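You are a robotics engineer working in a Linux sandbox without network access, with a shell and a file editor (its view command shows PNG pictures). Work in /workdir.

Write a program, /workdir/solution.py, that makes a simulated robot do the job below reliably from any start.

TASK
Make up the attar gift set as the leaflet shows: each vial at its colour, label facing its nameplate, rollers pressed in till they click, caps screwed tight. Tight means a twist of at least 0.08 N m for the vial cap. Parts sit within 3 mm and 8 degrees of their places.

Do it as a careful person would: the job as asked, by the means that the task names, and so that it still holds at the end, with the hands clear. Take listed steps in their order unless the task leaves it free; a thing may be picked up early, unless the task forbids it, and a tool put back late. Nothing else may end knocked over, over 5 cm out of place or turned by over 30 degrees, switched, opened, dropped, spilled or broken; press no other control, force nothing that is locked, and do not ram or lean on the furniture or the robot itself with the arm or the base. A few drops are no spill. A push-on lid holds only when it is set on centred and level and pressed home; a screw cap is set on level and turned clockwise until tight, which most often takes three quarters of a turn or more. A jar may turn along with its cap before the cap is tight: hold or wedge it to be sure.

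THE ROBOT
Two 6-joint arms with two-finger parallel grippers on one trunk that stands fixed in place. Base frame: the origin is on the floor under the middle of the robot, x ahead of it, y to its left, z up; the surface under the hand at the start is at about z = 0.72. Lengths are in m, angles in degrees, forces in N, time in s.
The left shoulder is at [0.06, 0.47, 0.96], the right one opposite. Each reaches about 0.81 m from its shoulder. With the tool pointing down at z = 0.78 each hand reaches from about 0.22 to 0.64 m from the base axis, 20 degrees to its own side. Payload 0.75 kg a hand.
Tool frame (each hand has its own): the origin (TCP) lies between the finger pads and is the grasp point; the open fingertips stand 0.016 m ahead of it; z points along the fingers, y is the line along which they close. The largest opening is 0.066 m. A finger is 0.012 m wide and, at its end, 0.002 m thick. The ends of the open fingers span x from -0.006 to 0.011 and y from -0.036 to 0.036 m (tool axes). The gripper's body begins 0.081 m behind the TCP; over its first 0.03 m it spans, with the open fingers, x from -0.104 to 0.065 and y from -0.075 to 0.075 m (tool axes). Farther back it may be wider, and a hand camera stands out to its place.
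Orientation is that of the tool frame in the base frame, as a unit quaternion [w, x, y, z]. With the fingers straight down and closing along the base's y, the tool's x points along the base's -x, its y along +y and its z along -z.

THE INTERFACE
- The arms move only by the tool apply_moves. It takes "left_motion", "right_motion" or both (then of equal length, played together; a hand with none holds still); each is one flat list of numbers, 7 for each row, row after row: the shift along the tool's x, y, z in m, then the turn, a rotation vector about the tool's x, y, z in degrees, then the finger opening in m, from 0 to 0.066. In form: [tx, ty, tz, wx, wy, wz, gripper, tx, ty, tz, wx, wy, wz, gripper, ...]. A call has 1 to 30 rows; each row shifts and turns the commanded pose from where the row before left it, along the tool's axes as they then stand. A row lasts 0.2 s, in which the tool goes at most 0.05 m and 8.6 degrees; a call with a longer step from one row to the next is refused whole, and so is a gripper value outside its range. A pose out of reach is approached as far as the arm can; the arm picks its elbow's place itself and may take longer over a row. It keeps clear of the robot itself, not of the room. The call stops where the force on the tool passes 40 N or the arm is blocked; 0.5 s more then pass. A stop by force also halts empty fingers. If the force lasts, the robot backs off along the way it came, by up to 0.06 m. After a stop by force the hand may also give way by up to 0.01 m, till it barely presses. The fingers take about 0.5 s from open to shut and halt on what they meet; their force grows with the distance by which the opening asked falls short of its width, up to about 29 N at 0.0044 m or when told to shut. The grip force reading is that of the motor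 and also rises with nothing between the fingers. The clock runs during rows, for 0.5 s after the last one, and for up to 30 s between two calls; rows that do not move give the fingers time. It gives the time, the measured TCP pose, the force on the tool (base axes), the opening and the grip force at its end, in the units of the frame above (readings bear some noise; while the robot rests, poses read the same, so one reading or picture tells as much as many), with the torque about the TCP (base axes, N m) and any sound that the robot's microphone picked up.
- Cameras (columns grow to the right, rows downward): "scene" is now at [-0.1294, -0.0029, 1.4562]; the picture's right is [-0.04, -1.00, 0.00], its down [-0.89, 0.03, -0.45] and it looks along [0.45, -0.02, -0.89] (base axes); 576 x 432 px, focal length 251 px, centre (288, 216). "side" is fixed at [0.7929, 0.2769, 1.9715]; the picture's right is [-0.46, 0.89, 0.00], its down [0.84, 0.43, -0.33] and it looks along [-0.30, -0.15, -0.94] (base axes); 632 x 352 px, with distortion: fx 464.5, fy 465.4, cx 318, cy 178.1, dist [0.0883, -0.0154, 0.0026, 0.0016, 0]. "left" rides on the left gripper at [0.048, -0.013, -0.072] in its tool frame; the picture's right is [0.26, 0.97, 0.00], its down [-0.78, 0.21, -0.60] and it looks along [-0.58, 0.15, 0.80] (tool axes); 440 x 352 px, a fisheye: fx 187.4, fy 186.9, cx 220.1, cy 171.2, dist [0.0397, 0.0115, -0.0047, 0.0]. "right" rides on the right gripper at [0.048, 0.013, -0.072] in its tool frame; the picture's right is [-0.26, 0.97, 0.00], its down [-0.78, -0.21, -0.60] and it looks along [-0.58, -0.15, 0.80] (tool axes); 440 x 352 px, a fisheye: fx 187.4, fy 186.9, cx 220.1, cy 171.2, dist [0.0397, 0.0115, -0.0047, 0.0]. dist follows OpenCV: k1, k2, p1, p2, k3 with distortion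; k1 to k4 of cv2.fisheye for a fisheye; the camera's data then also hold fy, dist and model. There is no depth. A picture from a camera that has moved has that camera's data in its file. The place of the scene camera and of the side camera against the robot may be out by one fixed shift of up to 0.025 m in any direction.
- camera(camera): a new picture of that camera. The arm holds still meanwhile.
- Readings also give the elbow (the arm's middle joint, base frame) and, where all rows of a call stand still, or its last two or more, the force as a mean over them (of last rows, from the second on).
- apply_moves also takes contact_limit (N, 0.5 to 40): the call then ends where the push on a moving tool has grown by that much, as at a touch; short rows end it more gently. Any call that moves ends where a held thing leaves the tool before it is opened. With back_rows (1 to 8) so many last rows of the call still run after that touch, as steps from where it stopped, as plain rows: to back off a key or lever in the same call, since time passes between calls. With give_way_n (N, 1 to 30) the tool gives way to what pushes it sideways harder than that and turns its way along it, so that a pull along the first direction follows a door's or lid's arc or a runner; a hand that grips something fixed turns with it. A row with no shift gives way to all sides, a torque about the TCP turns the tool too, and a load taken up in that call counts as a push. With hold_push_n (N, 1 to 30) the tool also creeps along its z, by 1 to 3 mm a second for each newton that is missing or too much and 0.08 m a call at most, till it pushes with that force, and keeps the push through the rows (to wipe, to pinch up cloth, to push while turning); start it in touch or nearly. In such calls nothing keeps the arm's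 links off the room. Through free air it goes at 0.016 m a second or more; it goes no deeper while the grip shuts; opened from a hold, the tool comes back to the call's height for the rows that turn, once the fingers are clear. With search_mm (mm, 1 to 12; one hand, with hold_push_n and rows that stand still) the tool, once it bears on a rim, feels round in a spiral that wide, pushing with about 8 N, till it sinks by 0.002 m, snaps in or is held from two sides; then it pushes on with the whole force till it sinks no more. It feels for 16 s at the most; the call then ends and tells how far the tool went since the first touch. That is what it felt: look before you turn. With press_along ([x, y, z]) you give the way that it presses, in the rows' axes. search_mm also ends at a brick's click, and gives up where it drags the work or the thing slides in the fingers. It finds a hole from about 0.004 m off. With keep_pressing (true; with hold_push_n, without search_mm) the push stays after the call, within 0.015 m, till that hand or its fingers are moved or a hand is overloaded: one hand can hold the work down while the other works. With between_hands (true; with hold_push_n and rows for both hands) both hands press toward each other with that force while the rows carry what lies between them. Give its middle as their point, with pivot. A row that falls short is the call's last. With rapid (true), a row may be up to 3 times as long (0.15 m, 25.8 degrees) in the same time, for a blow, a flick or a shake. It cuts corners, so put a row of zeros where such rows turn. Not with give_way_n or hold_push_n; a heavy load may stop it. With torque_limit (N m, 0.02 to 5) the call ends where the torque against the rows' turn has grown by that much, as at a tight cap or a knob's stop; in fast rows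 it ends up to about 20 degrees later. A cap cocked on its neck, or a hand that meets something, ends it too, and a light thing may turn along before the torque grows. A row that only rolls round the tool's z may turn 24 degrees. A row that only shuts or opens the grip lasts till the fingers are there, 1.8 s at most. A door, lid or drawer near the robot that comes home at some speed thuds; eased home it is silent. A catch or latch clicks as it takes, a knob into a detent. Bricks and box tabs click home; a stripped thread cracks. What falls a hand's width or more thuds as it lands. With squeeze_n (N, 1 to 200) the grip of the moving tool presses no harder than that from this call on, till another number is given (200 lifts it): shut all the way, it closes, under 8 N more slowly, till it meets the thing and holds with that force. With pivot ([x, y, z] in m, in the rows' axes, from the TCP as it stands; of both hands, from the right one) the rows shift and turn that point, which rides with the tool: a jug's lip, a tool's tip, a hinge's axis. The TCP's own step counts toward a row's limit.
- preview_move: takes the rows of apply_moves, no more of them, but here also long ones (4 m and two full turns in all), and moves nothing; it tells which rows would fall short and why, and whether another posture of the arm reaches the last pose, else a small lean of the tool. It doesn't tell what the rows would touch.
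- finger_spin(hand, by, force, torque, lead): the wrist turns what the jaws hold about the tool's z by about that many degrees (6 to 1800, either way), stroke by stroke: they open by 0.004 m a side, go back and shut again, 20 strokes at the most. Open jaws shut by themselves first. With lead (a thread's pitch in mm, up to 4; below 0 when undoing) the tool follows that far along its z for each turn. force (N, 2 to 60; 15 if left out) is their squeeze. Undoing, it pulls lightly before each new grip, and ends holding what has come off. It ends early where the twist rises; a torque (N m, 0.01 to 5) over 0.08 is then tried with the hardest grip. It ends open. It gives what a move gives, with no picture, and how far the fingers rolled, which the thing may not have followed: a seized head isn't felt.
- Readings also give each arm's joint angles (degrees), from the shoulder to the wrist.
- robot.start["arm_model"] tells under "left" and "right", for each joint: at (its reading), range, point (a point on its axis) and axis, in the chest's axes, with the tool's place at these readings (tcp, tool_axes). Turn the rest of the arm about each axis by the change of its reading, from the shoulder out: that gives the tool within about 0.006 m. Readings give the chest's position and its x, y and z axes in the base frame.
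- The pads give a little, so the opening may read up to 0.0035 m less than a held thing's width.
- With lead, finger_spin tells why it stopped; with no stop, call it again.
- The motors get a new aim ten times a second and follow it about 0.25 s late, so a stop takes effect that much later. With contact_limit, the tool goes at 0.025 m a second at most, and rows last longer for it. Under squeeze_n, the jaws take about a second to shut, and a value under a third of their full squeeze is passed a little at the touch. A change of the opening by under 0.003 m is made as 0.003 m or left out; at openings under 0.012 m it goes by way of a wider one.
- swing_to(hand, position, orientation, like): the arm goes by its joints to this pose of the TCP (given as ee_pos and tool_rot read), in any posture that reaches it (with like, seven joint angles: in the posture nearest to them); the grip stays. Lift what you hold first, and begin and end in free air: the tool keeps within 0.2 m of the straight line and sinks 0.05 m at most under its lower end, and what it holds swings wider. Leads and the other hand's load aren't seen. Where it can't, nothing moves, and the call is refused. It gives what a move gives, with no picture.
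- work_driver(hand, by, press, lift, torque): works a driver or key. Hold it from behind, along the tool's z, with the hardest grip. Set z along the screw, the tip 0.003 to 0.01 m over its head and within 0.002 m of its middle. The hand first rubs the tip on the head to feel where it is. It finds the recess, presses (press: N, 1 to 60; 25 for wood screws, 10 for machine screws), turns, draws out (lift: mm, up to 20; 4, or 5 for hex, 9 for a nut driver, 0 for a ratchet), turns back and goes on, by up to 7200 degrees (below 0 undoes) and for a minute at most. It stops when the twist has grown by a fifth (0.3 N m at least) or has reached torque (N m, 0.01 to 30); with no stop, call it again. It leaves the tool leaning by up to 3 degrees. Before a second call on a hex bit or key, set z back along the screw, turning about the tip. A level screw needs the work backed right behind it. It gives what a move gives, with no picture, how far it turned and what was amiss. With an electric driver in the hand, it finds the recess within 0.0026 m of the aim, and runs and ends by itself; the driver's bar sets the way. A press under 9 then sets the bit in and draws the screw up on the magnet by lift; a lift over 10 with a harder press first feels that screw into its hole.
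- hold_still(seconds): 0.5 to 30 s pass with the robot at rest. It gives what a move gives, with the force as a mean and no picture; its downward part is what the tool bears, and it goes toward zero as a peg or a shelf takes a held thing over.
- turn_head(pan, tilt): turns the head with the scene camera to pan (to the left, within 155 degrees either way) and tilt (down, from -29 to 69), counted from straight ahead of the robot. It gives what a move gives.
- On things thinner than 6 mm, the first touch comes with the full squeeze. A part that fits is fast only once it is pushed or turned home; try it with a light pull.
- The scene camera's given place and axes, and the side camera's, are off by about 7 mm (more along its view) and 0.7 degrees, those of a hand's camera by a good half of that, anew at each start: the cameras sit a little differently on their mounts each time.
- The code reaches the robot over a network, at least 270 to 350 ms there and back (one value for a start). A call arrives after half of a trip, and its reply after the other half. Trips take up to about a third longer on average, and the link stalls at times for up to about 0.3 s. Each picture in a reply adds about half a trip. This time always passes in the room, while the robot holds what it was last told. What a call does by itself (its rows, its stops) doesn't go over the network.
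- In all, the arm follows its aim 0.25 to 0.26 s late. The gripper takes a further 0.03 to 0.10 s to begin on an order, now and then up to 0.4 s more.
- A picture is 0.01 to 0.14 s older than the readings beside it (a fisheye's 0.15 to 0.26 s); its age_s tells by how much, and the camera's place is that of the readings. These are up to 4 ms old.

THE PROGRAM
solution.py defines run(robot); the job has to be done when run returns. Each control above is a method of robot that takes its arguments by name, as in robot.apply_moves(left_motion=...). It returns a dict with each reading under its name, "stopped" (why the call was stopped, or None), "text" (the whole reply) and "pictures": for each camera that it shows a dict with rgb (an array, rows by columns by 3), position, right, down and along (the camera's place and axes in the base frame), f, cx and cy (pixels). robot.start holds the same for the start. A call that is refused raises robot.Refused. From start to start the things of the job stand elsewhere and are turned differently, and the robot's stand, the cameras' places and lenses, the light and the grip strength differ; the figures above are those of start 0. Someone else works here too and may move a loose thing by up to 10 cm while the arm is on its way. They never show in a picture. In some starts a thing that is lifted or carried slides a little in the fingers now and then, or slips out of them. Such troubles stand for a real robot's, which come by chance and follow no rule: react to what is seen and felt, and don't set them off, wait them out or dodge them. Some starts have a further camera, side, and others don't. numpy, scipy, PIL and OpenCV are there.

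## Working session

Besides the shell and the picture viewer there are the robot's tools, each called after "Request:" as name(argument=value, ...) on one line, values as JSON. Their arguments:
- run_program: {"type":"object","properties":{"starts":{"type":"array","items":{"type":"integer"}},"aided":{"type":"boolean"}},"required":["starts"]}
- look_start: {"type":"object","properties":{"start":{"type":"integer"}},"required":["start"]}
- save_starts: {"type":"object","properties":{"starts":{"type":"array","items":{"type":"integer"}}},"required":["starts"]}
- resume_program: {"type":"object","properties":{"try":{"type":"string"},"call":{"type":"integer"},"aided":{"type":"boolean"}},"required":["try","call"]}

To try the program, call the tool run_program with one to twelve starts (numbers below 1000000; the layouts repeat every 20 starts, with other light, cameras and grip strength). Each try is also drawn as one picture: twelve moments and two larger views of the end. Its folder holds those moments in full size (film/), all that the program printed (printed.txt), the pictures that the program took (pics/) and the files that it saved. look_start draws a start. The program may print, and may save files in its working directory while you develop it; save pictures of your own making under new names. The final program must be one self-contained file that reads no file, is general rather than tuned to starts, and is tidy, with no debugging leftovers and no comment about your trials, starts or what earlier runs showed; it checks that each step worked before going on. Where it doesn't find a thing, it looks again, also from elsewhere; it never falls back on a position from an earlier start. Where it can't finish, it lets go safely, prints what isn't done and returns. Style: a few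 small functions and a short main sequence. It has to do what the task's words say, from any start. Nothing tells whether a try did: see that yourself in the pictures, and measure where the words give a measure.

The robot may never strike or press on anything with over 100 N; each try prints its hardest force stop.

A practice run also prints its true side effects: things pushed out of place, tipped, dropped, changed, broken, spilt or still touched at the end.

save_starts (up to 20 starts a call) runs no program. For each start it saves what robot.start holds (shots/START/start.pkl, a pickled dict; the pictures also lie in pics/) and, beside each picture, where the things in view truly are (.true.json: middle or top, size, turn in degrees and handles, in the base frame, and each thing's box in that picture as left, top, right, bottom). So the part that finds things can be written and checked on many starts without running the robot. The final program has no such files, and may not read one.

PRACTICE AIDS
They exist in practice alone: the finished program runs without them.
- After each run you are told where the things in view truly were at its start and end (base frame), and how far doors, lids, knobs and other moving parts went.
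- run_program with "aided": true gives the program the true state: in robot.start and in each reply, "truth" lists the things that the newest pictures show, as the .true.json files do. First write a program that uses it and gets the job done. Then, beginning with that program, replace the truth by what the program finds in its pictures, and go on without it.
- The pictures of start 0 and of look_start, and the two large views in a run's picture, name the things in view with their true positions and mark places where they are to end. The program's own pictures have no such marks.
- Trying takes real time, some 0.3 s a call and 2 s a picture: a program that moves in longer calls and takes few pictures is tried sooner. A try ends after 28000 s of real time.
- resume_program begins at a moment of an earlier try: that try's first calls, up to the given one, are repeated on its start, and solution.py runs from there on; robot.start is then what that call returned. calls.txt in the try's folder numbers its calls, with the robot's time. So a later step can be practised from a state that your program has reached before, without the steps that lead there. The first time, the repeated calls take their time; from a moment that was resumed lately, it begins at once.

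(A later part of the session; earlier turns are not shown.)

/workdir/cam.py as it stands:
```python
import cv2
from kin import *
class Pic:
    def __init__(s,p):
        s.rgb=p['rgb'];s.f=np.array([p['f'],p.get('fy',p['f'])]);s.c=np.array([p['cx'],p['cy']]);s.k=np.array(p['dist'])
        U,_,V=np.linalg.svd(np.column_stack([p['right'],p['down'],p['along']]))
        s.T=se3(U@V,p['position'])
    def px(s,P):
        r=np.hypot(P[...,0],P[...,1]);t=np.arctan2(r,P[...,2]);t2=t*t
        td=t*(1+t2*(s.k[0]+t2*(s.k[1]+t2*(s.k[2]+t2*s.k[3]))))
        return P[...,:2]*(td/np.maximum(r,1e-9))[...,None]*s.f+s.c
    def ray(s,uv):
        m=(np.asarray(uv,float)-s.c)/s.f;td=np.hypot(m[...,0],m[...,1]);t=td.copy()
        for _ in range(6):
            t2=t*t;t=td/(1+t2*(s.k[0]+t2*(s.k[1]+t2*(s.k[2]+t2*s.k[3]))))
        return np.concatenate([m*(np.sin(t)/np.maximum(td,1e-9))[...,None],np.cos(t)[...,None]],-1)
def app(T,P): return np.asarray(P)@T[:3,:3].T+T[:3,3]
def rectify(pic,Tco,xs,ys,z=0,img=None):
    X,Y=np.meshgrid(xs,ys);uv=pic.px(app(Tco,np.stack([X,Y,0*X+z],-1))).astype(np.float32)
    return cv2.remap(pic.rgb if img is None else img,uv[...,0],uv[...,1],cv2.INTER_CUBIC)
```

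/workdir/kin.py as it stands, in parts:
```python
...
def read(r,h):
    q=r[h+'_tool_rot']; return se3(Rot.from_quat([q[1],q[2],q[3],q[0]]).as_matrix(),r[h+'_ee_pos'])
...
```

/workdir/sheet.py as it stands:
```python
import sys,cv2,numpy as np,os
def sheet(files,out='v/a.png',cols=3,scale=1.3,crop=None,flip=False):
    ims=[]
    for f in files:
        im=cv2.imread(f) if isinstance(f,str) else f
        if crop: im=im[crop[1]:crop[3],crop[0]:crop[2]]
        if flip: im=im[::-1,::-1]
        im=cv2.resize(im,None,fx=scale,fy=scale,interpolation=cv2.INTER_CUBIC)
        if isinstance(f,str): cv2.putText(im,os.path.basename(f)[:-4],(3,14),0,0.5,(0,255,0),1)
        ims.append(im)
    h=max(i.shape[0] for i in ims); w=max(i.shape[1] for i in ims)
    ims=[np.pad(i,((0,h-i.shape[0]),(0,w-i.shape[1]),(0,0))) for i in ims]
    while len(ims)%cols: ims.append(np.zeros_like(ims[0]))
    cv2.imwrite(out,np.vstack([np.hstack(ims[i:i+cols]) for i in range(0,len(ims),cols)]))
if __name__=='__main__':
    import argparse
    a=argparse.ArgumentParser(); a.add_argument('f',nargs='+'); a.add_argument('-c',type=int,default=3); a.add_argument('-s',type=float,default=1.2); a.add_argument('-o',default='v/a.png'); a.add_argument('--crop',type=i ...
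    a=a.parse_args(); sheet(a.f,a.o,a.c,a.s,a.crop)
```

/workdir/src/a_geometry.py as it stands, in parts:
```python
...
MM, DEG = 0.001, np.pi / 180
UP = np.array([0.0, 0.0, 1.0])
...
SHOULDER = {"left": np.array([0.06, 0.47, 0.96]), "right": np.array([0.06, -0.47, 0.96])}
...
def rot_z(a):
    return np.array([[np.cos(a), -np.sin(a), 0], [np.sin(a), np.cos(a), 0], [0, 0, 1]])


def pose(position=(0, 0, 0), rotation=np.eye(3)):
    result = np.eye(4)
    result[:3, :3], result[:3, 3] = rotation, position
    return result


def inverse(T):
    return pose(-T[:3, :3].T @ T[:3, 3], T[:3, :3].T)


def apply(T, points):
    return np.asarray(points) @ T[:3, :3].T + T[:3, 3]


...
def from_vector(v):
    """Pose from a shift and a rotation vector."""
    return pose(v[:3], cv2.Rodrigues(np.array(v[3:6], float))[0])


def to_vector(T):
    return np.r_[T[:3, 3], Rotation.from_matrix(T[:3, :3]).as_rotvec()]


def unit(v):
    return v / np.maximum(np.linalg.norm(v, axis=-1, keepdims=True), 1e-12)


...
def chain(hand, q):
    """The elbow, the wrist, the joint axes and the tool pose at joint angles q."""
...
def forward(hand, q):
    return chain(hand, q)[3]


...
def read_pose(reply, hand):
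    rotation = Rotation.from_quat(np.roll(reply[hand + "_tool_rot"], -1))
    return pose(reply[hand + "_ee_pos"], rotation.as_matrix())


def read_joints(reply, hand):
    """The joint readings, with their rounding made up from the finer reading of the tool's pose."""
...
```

```bash
cd /workdir; ls . src; python3 - <<'E'
import pickle,sys
exec(open('src/a_geometry.py').read())
np.set_printoptions(precision=2,suppress=True,linewidth=200)
L=[l for l in pickle.load(open('runs/005_start7/log.pkl','rb')) if l[0]=='move']
for l in L[18:46]+L[60:82]:
    T=read_pose(l[4],'left');C=forward('left',l[3]);W=rot_z(l[3][0]).T
    print(l[2],l[4]['left_joint angles'],W@(T[:3,3]-C[:3,3])/MM,to_vector(inverse(C)@T)[3:]/DEG)
E
```

```text
.:
ba.py
cam.py
devarm.py
err.py
exp.py
fits.pkl
fitstand.py
geo.py
kin.py
mont.py
pics
runs
sheet.py
shots
show_truth.py
solution.py
src
start0
v

src:
a_geometry.py
j0 [43.8, 34.7, 0.0, 95.7, 43.8, 15.7, 124.4] [-2.96 -2.37 -6.1 ] [-0.5  -0.71  0.06]
j0 [43.6, 34.7, 0.0, 95.8, 43.7, 15.7, 124.5] [-2.88 -2.04 -6.2 ] [-0.53 -0.7  -0.04]
j1 [43.5, 34.8, 0.0, 95.8, 44.3, 15.7, 123.8] [-2.2  -2.04 -3.81] [-0.41 -0.32  0.04]
j1 [43.5, 35.2, 0.0, 95.8, 43.1, 15.4, 125.0] [-2.3  -0.61 -5.02] [-0.06 -0.58 -0.03]
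j1 [43.5, 35.4, 0.0, 95.8, 44.1, 15.5, 124.1] [-2.08 -0.81 -4.43] [-0.27 -0.29  0.03]
j1 [43.5, 35.7, 0.0, 95.8, 43.4, 15.7, 124.7] [-2.9  -0.77 -5.05] [-0.3  -0.63  0.09]
j1 [43.5, 36.2, 0.0, 95.8, 44.2, 15.7, 123.8] [-2.94 -1.1  -5.57] [-0.47 -0.5   0.17]
j1 [43.5, 36.4, 0.0, 95.8, 42.2, 15.7, 126.0] [-3.48  0.28 -5.7 ] [-0.21 -0.81 -0.1 ]
j1 [43.5, 36.4, 0.0, 95.8, 42.7, 15.7, 125.6] [-4.11 -0.01 -8.47] [-0.19 -0.98 -0.23]
j1 [43.5, 36.4, 0.0, 95.8, 42.7, 15.8, 125.5] [ -5.01  -0.28 -11.45] [-0.4  -1.48 -0.23]
j1 [43.5, 36.3, 0.0, 95.8, 41.5, 15.8, 126.7] [ -6.44   0.16 -15.03] [-0.31 -2.   -0.29]
j1 [43.5, 36.3, 0.0, 95.8, 41.6, 15.8, 126.6] [ -7.02   0.15 -17.92] [-0.32 -2.19 -0.33]
j1 [43.5, 36.3, 0.0, 95.8, 42.9, 15.7, 125.1] [ -6.97  -0.79 -20.01] [-0.72 -2.2  -0.17]
j1 [43.5, 36.3, 0.0, 95.8, 42.9, 15.9, 125.2] [ -7.88  -0.99 -22.8 ] [-0.79 -2.48 -0.23]
j1 [43.5, 35.9, 0.0, 95.8, 41.8, 15.8, 126.3] [ -7.81   0.26 -22.7 ] [-0.52 -2.67 -0.27]
j1 [43.5, 35.6, 0.0, 95.8, 43.3, 15.6, 124.8] [ -6.8   -0.77 -21.8 ] [-0.61 -2.25 -0.31]
j1 [43.5, 35.5, 0.0, 95.8, 42.2, 15.8, 125.9] [ -7.99  -0.19 -24.6 ] [-0.67 -2.7  -0.26]
j1 [43.5, 35.2, 0.0, 95.7, 43.8, 15.8, 124.2] [ -6.73  -1.16 -23.11] [-0.84 -2.38 -0.23]
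j1 [43.5, 35.2, 0.0, 95.8, 42.8, 15.8, 125.4] [ -6.58  -0.51 -20.7 ] [-0.62 -2.27 -0.45]
j1 [43.5, 35.2, 0.0, 95.8, 43.2, 15.7, 124.8] [ -5.59  -0.59 -17.4 ] [-0.61 -1.86 -0.09]
j1 [43.5, 35.2, 0.0, 95.8, 42.5, 15.4, 126.0] [ -4.7    0.18 -14.2 ] [-0.2  -1.56 -0.51]
j1 [43.5, 35.2, 0.0, 95.7, 43.0, 15.4, 125.3] [ -3.75  -0.11 -11.1 ] [-0.14 -1.17 -0.29]
j2 [43.5, 35.2, 0.0, 95.8, 42.7, 15.3, 125.6] [ -2.79   0.46 -10.19] [ 0.03 -1.03 -0.32]
j2 [43.5, 35.2, 0.0, 95.8, 42.4, 15.5, 125.8] [-2.56  0.2  -9.78] [-0.11 -1.08 -0.14]
j2 [43.5, 35.2, 0.0, 96.0, 43.0, 15.5, 125.2] [-2.26 -0.14 -9.38] [-0.07 -1.02 -0.27]
j2 [43.5, 35.2, 0.0, 96.1, 42.6, 15.5, 125.6] [-2.29  0.18 -9.48] [-0.02 -1.01 -0.13]
j2 [43.5, 35.2, 0.0, 96.4, 43.1, 15.5, 125.1] [-2.26 -0.15 -9.58] [-0.22 -0.99 -0.08]
j2 [43.5, 35.2, 0.0, 96.6, 44.0, 15.5, 124.1] [-2.16 -0.69 -9.49] [-0.32 -0.75  0.07]
j3 [43.5, 35.2, 0.0, 95.5, 43.0, 15.3, 125.2] [-1.9   0.21 -9.51] [-0.08 -0.91 -0.37]
j3 [43.5, 35.2, 0.0, 95.5, 42.6, 15.9, 125.3] [ -3.55  -1.   -10.52] [-0.48 -1.28 -0.19]
j3 [43.5, 35.2, 0.0, 95.5, 42.6, 15.9, 125.3] [ -3.48  -1.12 -10.44] [-0.51 -1.24 -0.37]
j3 [43.5, 35.2, 0.0, 95.5, 43.3, 15.9, 124.3] [-3.21 -1.74 -9.95] [-0.68 -1.03 -0.26]
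j3 [43.5, 35.2, 0.0, 95.5, 42.1, 15.9, 125.1] [ -3.4   -1.01 -10.46] [-0.56 -1.17  0.  ]
j3 [43.5, 35.2, 0.0, 95.5, 42.1, 15.9, 125.1] [ -3.32  -1.14 -10.38] [-0.59 -1.13 -0.17]
j3 [43.5, 35.2, 0.0, 95.5, 42.1, 15.9, 125.1] [ -3.4   -1.01 -10.46] [-0.56 -1.17  0.  ]
j3 [43.5, 35.2, 0.0, 95.5, 42.1, 15.9, 125.1] [ -3.47  -0.89 -10.55] [-0.53 -1.21  0.18]
j3 [43.5, 35.2, 0.0, 95.5, 41.8, 15.9, 125.8] [ -3.68  -0.62 -10.74] [-0.41 -1.36 -0.06]
j3 [43.5, 35.2, 0.0, 95.5, 41.8, 15.9, 125.8] [ -3.75  -0.5  -10.82] [-0.38 -1.4   0.11]
j3 [43.5, 35.2, 0.0, 95.5, 41.8, 15.9, 125.8] [ -3.82  -0.37 -10.91] [-0.35 -1.44  0.29]
j3 [43.5, 35.2, 0.0, 95.5, 43.9, 15.9, 124.3] [-3.01 -1.48 -9.8 ] [-0.67 -1.01 -0.15]
j3 [43.5, 35.2, 0.0, 95.5, 44.0, 15.9, 124.3] [-3.02 -1.43 -9.89] [-0.61 -1.04 -0.07]
j3 [43.5, 35.2, 0.0, 95.5, 44.0, 15.9, 124.3] [-3.16 -1.23 -9.98] [-0.58 -1.08  0.1 ]
j3 [43.5, 35.2, 0.0, 95.5, 44.1, 15.9, 124.3] [-3.24 -1.25 -9.97] [-0.53 -1.15  0.22]
j3 [43.5, 35.2, 0.0, 95.5, 44.1, 15.9, 124.3] [ -3.31  -1.13 -10.06] [-0.5  -1.19  0.39]
j3 [43.5, 35.2, 0.0, 95.5, 44.1, 15.9, 124.3] [-3.24 -1.25 -9.97] [-0.53 -1.15  0.22]
j3 [43.5, 35.2, 0.0, 95.5, 44.1, 15.9, 124.3] [-3.16 -1.37 -9.88] [-0.56 -1.11  0.05]
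j3 [43.5, 35.2, 0.0, 95.5, 42.4, 15.8, 126.0] [ -3.76  -0.06 -10.69] [-0.31 -1.34 -0.19]
j3 [43.5, 35.2, 0.0, 95.5, 42.7, 15.8, 125.7] [ -3.55  -0.33 -10.5 ] [-0.38 -1.15 -0.38]
j4 [43.5, 35.2, 0.0, 95.7, 43.2, 15.6, 125.2] [ -3.48   0.16 -10.87] [-0.1  -1.08 -0.44]
j4 [43.5, 35.2, 0.0, 95.7, 43.4, 15.6, 125.0] [ -3.22   0.44 -10.64] [-0.05 -0.92 -0.47]
```

```bash
cd /workdir; python3 - <<'E'
import pickle,sys
exec(open('src/a_geometry.py').read())
np.set_printoptions(precision=2,suppress=True,linewidth=200)
for s in (0,7,9):
  L=[l for l in pickle.load(open(f'runs/004_start{s}/log.pkl','rb')) if l[0]=='move']
  for h in('left','right'):
    M=[l for l in L if l[1]==h]
    C=np.array([l[3] for l in M]);Q=np.array([read_joints(l[4],h) for l in M])
    d=np.diff(C,axis=0)/DEG;lag=(C-Q)[1:]/DEG;Q=Q[1:]
    out=[]
    for j in range(6):
        k=abs(d[:,j])>(3 if j==1 else 1.5)
        arm=[]
        for q in Q[k]:
            e,w,ax,T=chain(h,q);o=[SHOULDER[h],SHOULDER[h],e,w,w,w][j]
            arm.append(ax[j]@np.cross(T[:3,3]-0.09*T[:3,2]-o,-UP))
        arm=np.array(arm);sg=np.sign(d[k,j])
        A=np.c_[np.ones(len(sg)),sg]
        if j in(1,2,4): A=np.c_[A,arm,arm*sg]
        x=np.linalg.lstsq(A,lag[k,j],rcond=None)[0];out.append(f'j{j} {x} {(lag[k,j]-A@x).std():.2f}')
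    print(s,h,' | '.join(out))
E
```

```text
0 left j0 [-0.03  0.07] 0.13 | j1 [ 3.47  2.57 -7.87 -2.97] 0.21 | j2 [  3.8   -4.19 -10.    13.85] 0.50 | j3 [-0.49  0.14] 0.22 | j4 [-0.35  0.21 -2.87 -3.92] 0.45 | j5 [-0.13  0.23] 0.19
0 right j0 [0.06 0.05] 0.12 | j1 [ 2.47  2.05 -5.69 -2.05] 0.33 | j2 [-7.77 -0.12 26.49  1.78] 0.52 | j3 [-0.17  0.06] 0.31 | j4 [-0.16  0.27 -8.79 -2.49] 0.31 | j5 [0.06 0.16] 0.30
7 left j0 [-0.13  0.07] 0.12 | j1 [ 1.97  1.58 -5.14 -1.04] 0.15 | j2 [-0.81 -1.71  4.46  7.49] 0.26 | j3 [-0.02  0.19] 0.29 | j4 [-0.27  0.3   1.99  4.33] 0.15 | j5 [-0.08  0.26] 0.18
7 right j0 [-0.05  0.04] 0.17 | j1 [ 1.79  1.85 -4.46 -1.87] 0.11 | j2 [ 1.21  2.47 -4.74 -7.35] 0.32 | j3 [-0.17  0.1 ] 0.53 | j4 [ 0.03  0.41 -2.3  -8.3 ] 0.23 | j5 [0.13 0.19] 0.49
9 left j0 [-0.07  0.05] 0.10 | j1 [ 1.88  2.04 -4.63 -1.96] 0.32 | j2 [-4.67  2.85 16.64 -8.22] 0.60 | j3 [0.13 0.16] 0.20 | j4 [ -0.17   0.34 -22.92 -19.9 ] 0.38 | j5 [-0.21  0.17] 0.24
9 right j0 [0.04 0.02] 0.17 | j1 [  8.94   9.52 -16.27 -14.61] 0.33 | j2 [ -7.42   6.3   23.95 -18.84] 0.50 | j3 [-0.31  0.15] 0.26 | j4 [-0.23  0.08 -8.23  1.7 ] 0.34 | j5 [0.09 0.17] 0.28
```

```bash
cd /workdir; cat > src/b_camera.py <<'E'

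# ---------------------------------------------------------------- pictures and outline fitting
class Picture:
    """A hand camera's picture in linear light, scaled so that the table top reads (1, 1, 1)."""

    def __init__(self, shot, camera_pose):
        self.pose = camera_pose
        self.focal = np.array([shot["f"], shot["fy"]])
        self.centre = np.array([shot["cx"], shot["cy"]])
        self.lens = np.r_[shot["dist"][::-1], 1.0]
        light = (shot["rgb"].astype(np.float32) / 255) ** 2.2
        grid = np.mgrid[0.26:0.6:0.008, -0.36:0.44:0.008, TABLE:TABLE + 1:2].reshape(3, -1).T
        seen = self.sample(light, grid)
        seen = seen[(seen.min(1) > 0.06) & (seen.min(1) > 0.4 * seen.max(1))]
        self.light = light / (np.median(seen, 0) if len(seen) > 30 else np.float32(0.45))
        smooth = cv2.GaussianBlur(self.light, (0, 0), 1)
        black = (smooth.max(2) < 0.3) & (smooth.max(2) < 1.7 * smooth.min(2) + 0.012)
        _, label, stats, _ = cv2.connectedComponentsWithStats(black.astype(np.uint8))
        robot = (stats[:, cv2.CC_STAT_AREA] > 2000)[label] & black
        self.free = 1 - cv2.dilate(robot.astype(np.uint8), np.ones((5, 5))).astype(np.float32)

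    @property
    def eye(self):
        return self.pose[:3, 3]

    def pixels(self, points):
        local = apply(inverse(self.pose), points)
        radius = np.maximum(np.hypot(local[..., 0], local[..., 1]), 1e-9)
        angle = np.arctan2(radius, local[..., 2])
        scale = angle * np.polyval(self.lens, np.minimum(angle, 1.5) ** 2) / radius
        return local[..., :2] * scale[..., None] * self.focal + self.centre

    def rays(self, pixels):
        flat = (np.asarray(pixels, float) - self.centre) / self.focal
        angle = bent = np.maximum(np.linalg.norm(flat, axis=-1, keepdims=True), 1e-9)
        for _ in range(6):
            angle = bent / np.polyval(self.lens, angle ** 2)
        return np.concatenate([flat * np.sin(angle) / bent, np.cos(angle)], -1) @ self.pose[:3, :3].T

    def on_level(self, pixels, height):
        rays = self.rays(pixels)
        return self.eye + rays * ((height - self.eye[2]) / np.minimum(rays[..., 2:], -1e-3))

    def sample(self, image, points):
        return lookup(image, self.pixels(points))


def lookup(image, pixels, how=cv2.INTER_LINEAR):
    """Values of an image at any array of pixel positions; zero outside it."""
    flat = pixels.reshape(-1, 2).astype(np.float32)
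    padded = np.pad(flat, ((0, -len(flat) % 512 + 512), (0, 0))).reshape(-1, 512, 2)
    values = cv2.remap(image, padded, None, how).reshape((-1,) + image.shape[2:])
    return values[:len(flat)].reshape(pixels.shape[:-1] + image.shape[2:])


def box(x, y, z):
    """Corners of a box whose ranges are given in mm."""
    return np.array([[a, b, c] for a in x for b in y for c in z]) * MM


def lathe(*rings):
    """Points on circles about z, each given as (radius, z) in mm."""
    a = np.linspace(0, 2 * np.pi, 36, endpoint=False)
    return np.vstack([np.c_[r * np.cos(a), r * np.sin(a), np.full(36, z)] for r, z in rings]) * MM


def silhouette(corners, eye):
    """Those corners of a convex body that make its outline from the eye, clockwise as seen."""
    along = unit(corners.mean(0) - eye)
    right = unit(np.cross(along, np.eye(3)[np.argmin(abs(along))]))
    rays = corners - eye
    flat = np.c_[rays @ right, rays @ np.cross(along, right)] / np.maximum(rays @ along, 1e-3)[:, None]
    return corners[cv2.convexHull((flat * 1000).astype(np.float32), returnPoints=False)[:, 0]]


def covered(points, corners, eye, margin=0.0):
    """Which points lie within a convex body's outline, widened by an angle."""
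    ring = silhouette(corners, eye) - eye
    inward = unit(np.cross(ring, np.roll(ring, -1, 0)))
    return (unit(points - eye) @ inward.T).min(-1) > -margin


def outline(corners, eye, spacing=0.011):
    """Points and directions along a convex body's outline, about two pixels apart."""
    ring = silhouette(corners, eye)
    step = np.roll(ring, -1, 0) - ring
    length = np.linalg.norm(unit(ring + step - eye) - unit(ring - eye), axis=1)
    ends = np.cumsum(length)
    at = np.linspace(0, ends[-1], max(int(ends[-1] / spacing), 8), endpoint=False) + 0.1 * spacing
    side = np.minimum(np.searchsorted(ends, at), len(ring) - 1)
    share = 1 - (ends[side] - at) / np.maximum(length[side], 1e-9)
    return ring[side] + share[:, None] * step[side], unit(step[side])


def model_edges(pieces, eye, blockers=()):
    """Visible outline points of a model: (corners, colour step going out, solid) for each piece."""
    rows = []
    for corners, step, solid in pieces:
        points, along = outline(corners, eye)
        keep = np.ones(len(points), bool)
        for other in [p[0] for p in pieces if solid and p[2] and p[0] is not corners] + list(blockers):
            keep &= ~covered(points, other, eye, 0.004)
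        rows.append(np.c_[points, along, np.tile(step, (len(points), 1))][keep])
    return np.split(np.vstack(rows), 3, axis=1)


def find_edges(picture, points, along, step, reach):
    """For each model point: the nearest fitting edge, its normal, whether found, whether in view."""
    at = picture.pixels(points)
    tangent = unit(picture.pixels(points + 1e-4 * along) - at)
    normal = np.c_[tangent[:, 1], -tangent[:, 0]]
    offsets = np.arange(-reach - 1, reach + 1.01, 0.25)
    line = at[:, None] + offsets[:, None] * normal[:, None]
    profile = sum(lookup(picture.light, line + k * tangent[:, None], cv2.INTER_CUBIC) for k in (-1, 0, 1)) / 3
    change, offsets = profile[:, 6:] - profile[:, :-6], offsets[3:-3]
    signed = (change * unit(step)[:, None]).sum(2)
    slope = np.where(step.any(1)[:, None], signed, np.linalg.norm(change, axis=2))
    contrast = slope / (profile[:, 3:-3].mean(2) + 0.15)
    free = lookup(picture.free, line)[:, 3:-3] > 0.99
    best = np.argmax(np.minimum(contrast, 0.5 + 0.3 * contrast) * free * np.exp(-0.5 * (offsets / reach) ** 2), 1)
    row = np.arange(len(at))
    for _ in range(4):
        best = np.clip(best, 1, len(offsets) - 2)
        best = best + np.argmax([slope[row, best + k] for k in (-1, 0, 1)], 0) - 1
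    best = np.clip(best, 1, len(offsets) - 2)
    before, peak, after = (slope[row, best + k] for k in (-1, 0, 1))
    offset = offsets[best] + 0.125 * (before - after) / np.minimum(before - 2 * peak + after, -1e-9)
    in_view = free[:, len(offsets) // 2]
    found = in_view & free[row, best] & (peak >= np.maximum(before, after)) & (contrast[row, best] > 0.07)
    return at + offset[:, None] * normal, normal, found, in_view


@dataclass
class Fit:
    pose: np.ndarray
    score: float
    count: int
    information: np.ndarray


def fit_outline(pictures, pieces, start, sigma, reaches=(6, 4, 3, 2, 2), blockers=()):
    """Moves a model until its outline lies on the pictures' edges.

    sigma is how far the start may be off, in mm and degrees along the model's axes.
    """
    prior = np.diag(1 / (np.array(sigma) * np.repeat([MM, DEG], 3)) ** 2)
    T, information, misses, visible = start, prior, np.zeros(0), 0
    for reach in reaches:
        slopes, misses, visible = [], [], 0
        for picture in pictures:
            local = inverse(T)
            points, along, step = model_edges(pieces, apply(local, picture.eye), [apply(local, b) for b in blockers])
            edge, normal, found, in_view = find_edges(picture, apply(T, points), along @ T[:3, :3].T, step, reach)
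            moved = [picture.pixels(apply(T @ from_vector(v), points)) for v in np.eye(7, 6) * 1e-5]
            gaps = np.array([((edge - m) * normal).sum(1)[found] for m in moved]).T
            slopes.append((gaps[:, 6:] - gaps[:, :6]) / 1e-5)
            misses.append(gaps[:, 6])
            visible += in_view.sum()
        slopes, misses, change = np.vstack(slopes), np.concatenate(misses), np.zeros(6)
        drift = to_vector(inverse(start) @ T)
        for scale in reach * np.array([1, 0.5, 0.3, 0.2, 0.2]):
            weight = 1 / (1 + ((misses - slopes @ change) / scale) ** 2) / (0.3 * reach) ** 2
            information = slopes.T @ (weight[:, None] * slopes)
            change = np.linalg.solve(information + prior, slopes.T @ (weight * misses) - prior @ drift)
        T, misses = T @ from_vector(change), misses - slopes @ change
    count = int((abs(misses) < 0.7).sum())
    return Fit(T, count / max(visible, 1), count, information)

E
cat > dev.py <<'E'
import glob,pickle,sys
for _f in sorted(glob.glob('/workdir/src/[a-y]_*.py')): exec(compile(open(_f).read(),_f,'exec'))
from sheet import sheet
np.set_printoptions(precision=2,suppress=True,linewidth=200)
def given_pose(p):
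    U,_,V=np.linalg.svd(np.column_stack([p['right'],p['down'],p['along']])); return pose(p['position'],U@V)
def show(pic,gain=0.55): return (np.clip(pic.light*gain,0,1)**(1/2.2)*255).astype(np.uint8)[:,:,::-1].copy()
def draw(im,uv,s,col=(0,0,255),off=(0,0)):
    for u in np.asarray(uv).reshape(-1,2): cv2.circle(im,(int(((u[0]-off[0]+.5)*s-.5)*16),int(((u[1]-off[1]+.5)*s-.5)*16)),14,col,-1,cv2.LINE_AA,4)
def zoom(pic,centre,half=50,s=4,pts=(),gain=0.55):
    c=np.round(centre).astype(int);off=c-half
    im=np.pad(show(pic,gain),((400,400),(400,400),(0,0)));o=np.clip(off+400,0,[im.shape[1]-2*half,im.shape[0]-2*half]);im=im[o[1]:o[1]+2*half,o[0]:o[0]+2*half]
    im=cv2.resize(im,None,fx=s,fy=s,interpolation=cv2.INTER_CUBIC)
    for k,uv in enumerate(pts): draw(im,uv,s,[(255,0,0),(0,0,255),(0,160,0),(255,0,255)][k%4],off)
    return im
E
python3 - <<'E'
exec(open('dev.py').read())
import cam
out=pickle.load(open('fits.pkl','rb'))
for s in (0,7,9):
  for h in('left','right'):
    V=[];ims=[]
    for o in out:
        if o['s']==s and o['h']==h and o['tag']=='' and np.median(abs(o['res']))<0.17:
            p=o['pic'];P=Picture(dict(rgb=p.rgb,f=p.f[0],fy=p.f[1],cx=p.c[0],cy=p.c[1],dist=p.k),o['S']@inverse(o['T']))
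            pts=apply(o['S'],np.array([[0,25,0],[-56,-25,0],[0,-25,0],[56,-25,0],[0,0,0]])*MM)
            v=P.sample(P.light,pts);v[P.sample(P.free,pts)<1]=np.nan;V.append(v)
            im=show(P);im[P.free==0]//=2;im[P.free==0,0]+=100;ims.append(im)
    V=np.array(V);print(s,h,len(V))
    for q in (0,50,100): print('  ',*np.nanpercentile(V,q,axis=0))
    if s==7 and h=='left': A=ims[:6]
    if s==9 and h=='right': sheet(A+ims[:6],cols=4,scale=0.8)
E
```

```text
0 left 13
   [0.6  0.16 0.05] [0.96 0.03 0.04] [1.54 1.31 0.05] [0.   0.24 0.03] [0.02 0.   0.  ]
   [0.76 0.37 0.19] [1.42 0.04 0.05] [1.8  1.45 0.13] [0.   0.68 0.12] [0.15 0.06 0.04]
   [0.9  0.54 0.35] [1.52 0.14 0.17] [1.94 1.63 0.8 ] [0.17 0.82 0.32] [0.27 0.12 0.08]
0 right 14
   [0.22 0.05 0.02] [0.08 0.01 0.  ] [0.08 0.01 0.  ] [0.   0.02 0.  ] [0.03 0.01 0.  ]
   [0.58 0.18 0.08] [1.28 0.02 0.03] [1.44 1.06 0.02] [0.   0.46 0.07] [0.17 0.05 0.02]
   [0.75 0.34 0.17] [1.36 0.03 0.04] [1.54 1.4  0.16] [0.07 0.6  0.12] [0.7  0.2  0.06]
7 left 14
   [0.07 0.03 0.01] [0.68 0.02 0.03] [0.5  0.15 0.03] [0.   0.33 0.05] [0.02 0.   0.  ]
   [0.79 0.38 0.2 ] [1.46 0.03 0.04] [1.99 1.61 0.17] [0.23 0.83 0.3 ] [0.15 0.06 0.04]
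   [0.97 0.5  0.32] [1.63 0.15 0.06] [2.37 1.94 0.8 ] [1.11 1.53 1.19] [0.31 0.12 0.09]
7 right 12
   [0.34 0.09 0.04] [0.96 0.01 0.02] [1.36 0.94 0.01] [0.   0.33 0.05] [0.07 0.02 0.01]
   [0.58 0.19 0.08] [1.23 0.02 0.03] [1.63 1.21 0.03] [0.   0.52 0.08] [0.13 0.05 0.03]
   [0.8  0.46 0.3 ] [1.46 0.02 0.04] [1.91 1.5  0.37] [0.62 1.03 0.71] [0.26 0.11 0.07]
9 left 8
   [0.51 0.12 0.04] [0.47 0.02 0.03] [0.53 0.13 0.01] [0.   0.29 0.11] [0.02 0.   0.  ]
   [0.62 0.19 0.08] [1.4  0.04 0.05] [1.96 1.51 0.14] [0.47 0.91 0.37] [0.14 0.06 0.03]
   [0.71 0.28 0.13] [1.53 0.1  0.12] [2.07 1.59 0.22] [0.95 1.42 1.09] [0.23 0.1  0.07]
9 right 13
   [0.22 0.06 0.02] [0.93 0.01 0.02] [1.26 0.75 0.  ] [0.   0.02 0.01] [0.02 0.01 0.  ]
   [0.46 0.12 0.04] [1.08 0.01 0.02] [1.87 1.33 0.02] [0.03 0.67 0.12] [0.07 0.03 0.02]
   [0.59 0.18 0.08] [1.33 0.04 0.06] [2.14 1.67 0.18] [0.57 1.18 0.64] [0.22 0.09 0.06]
```

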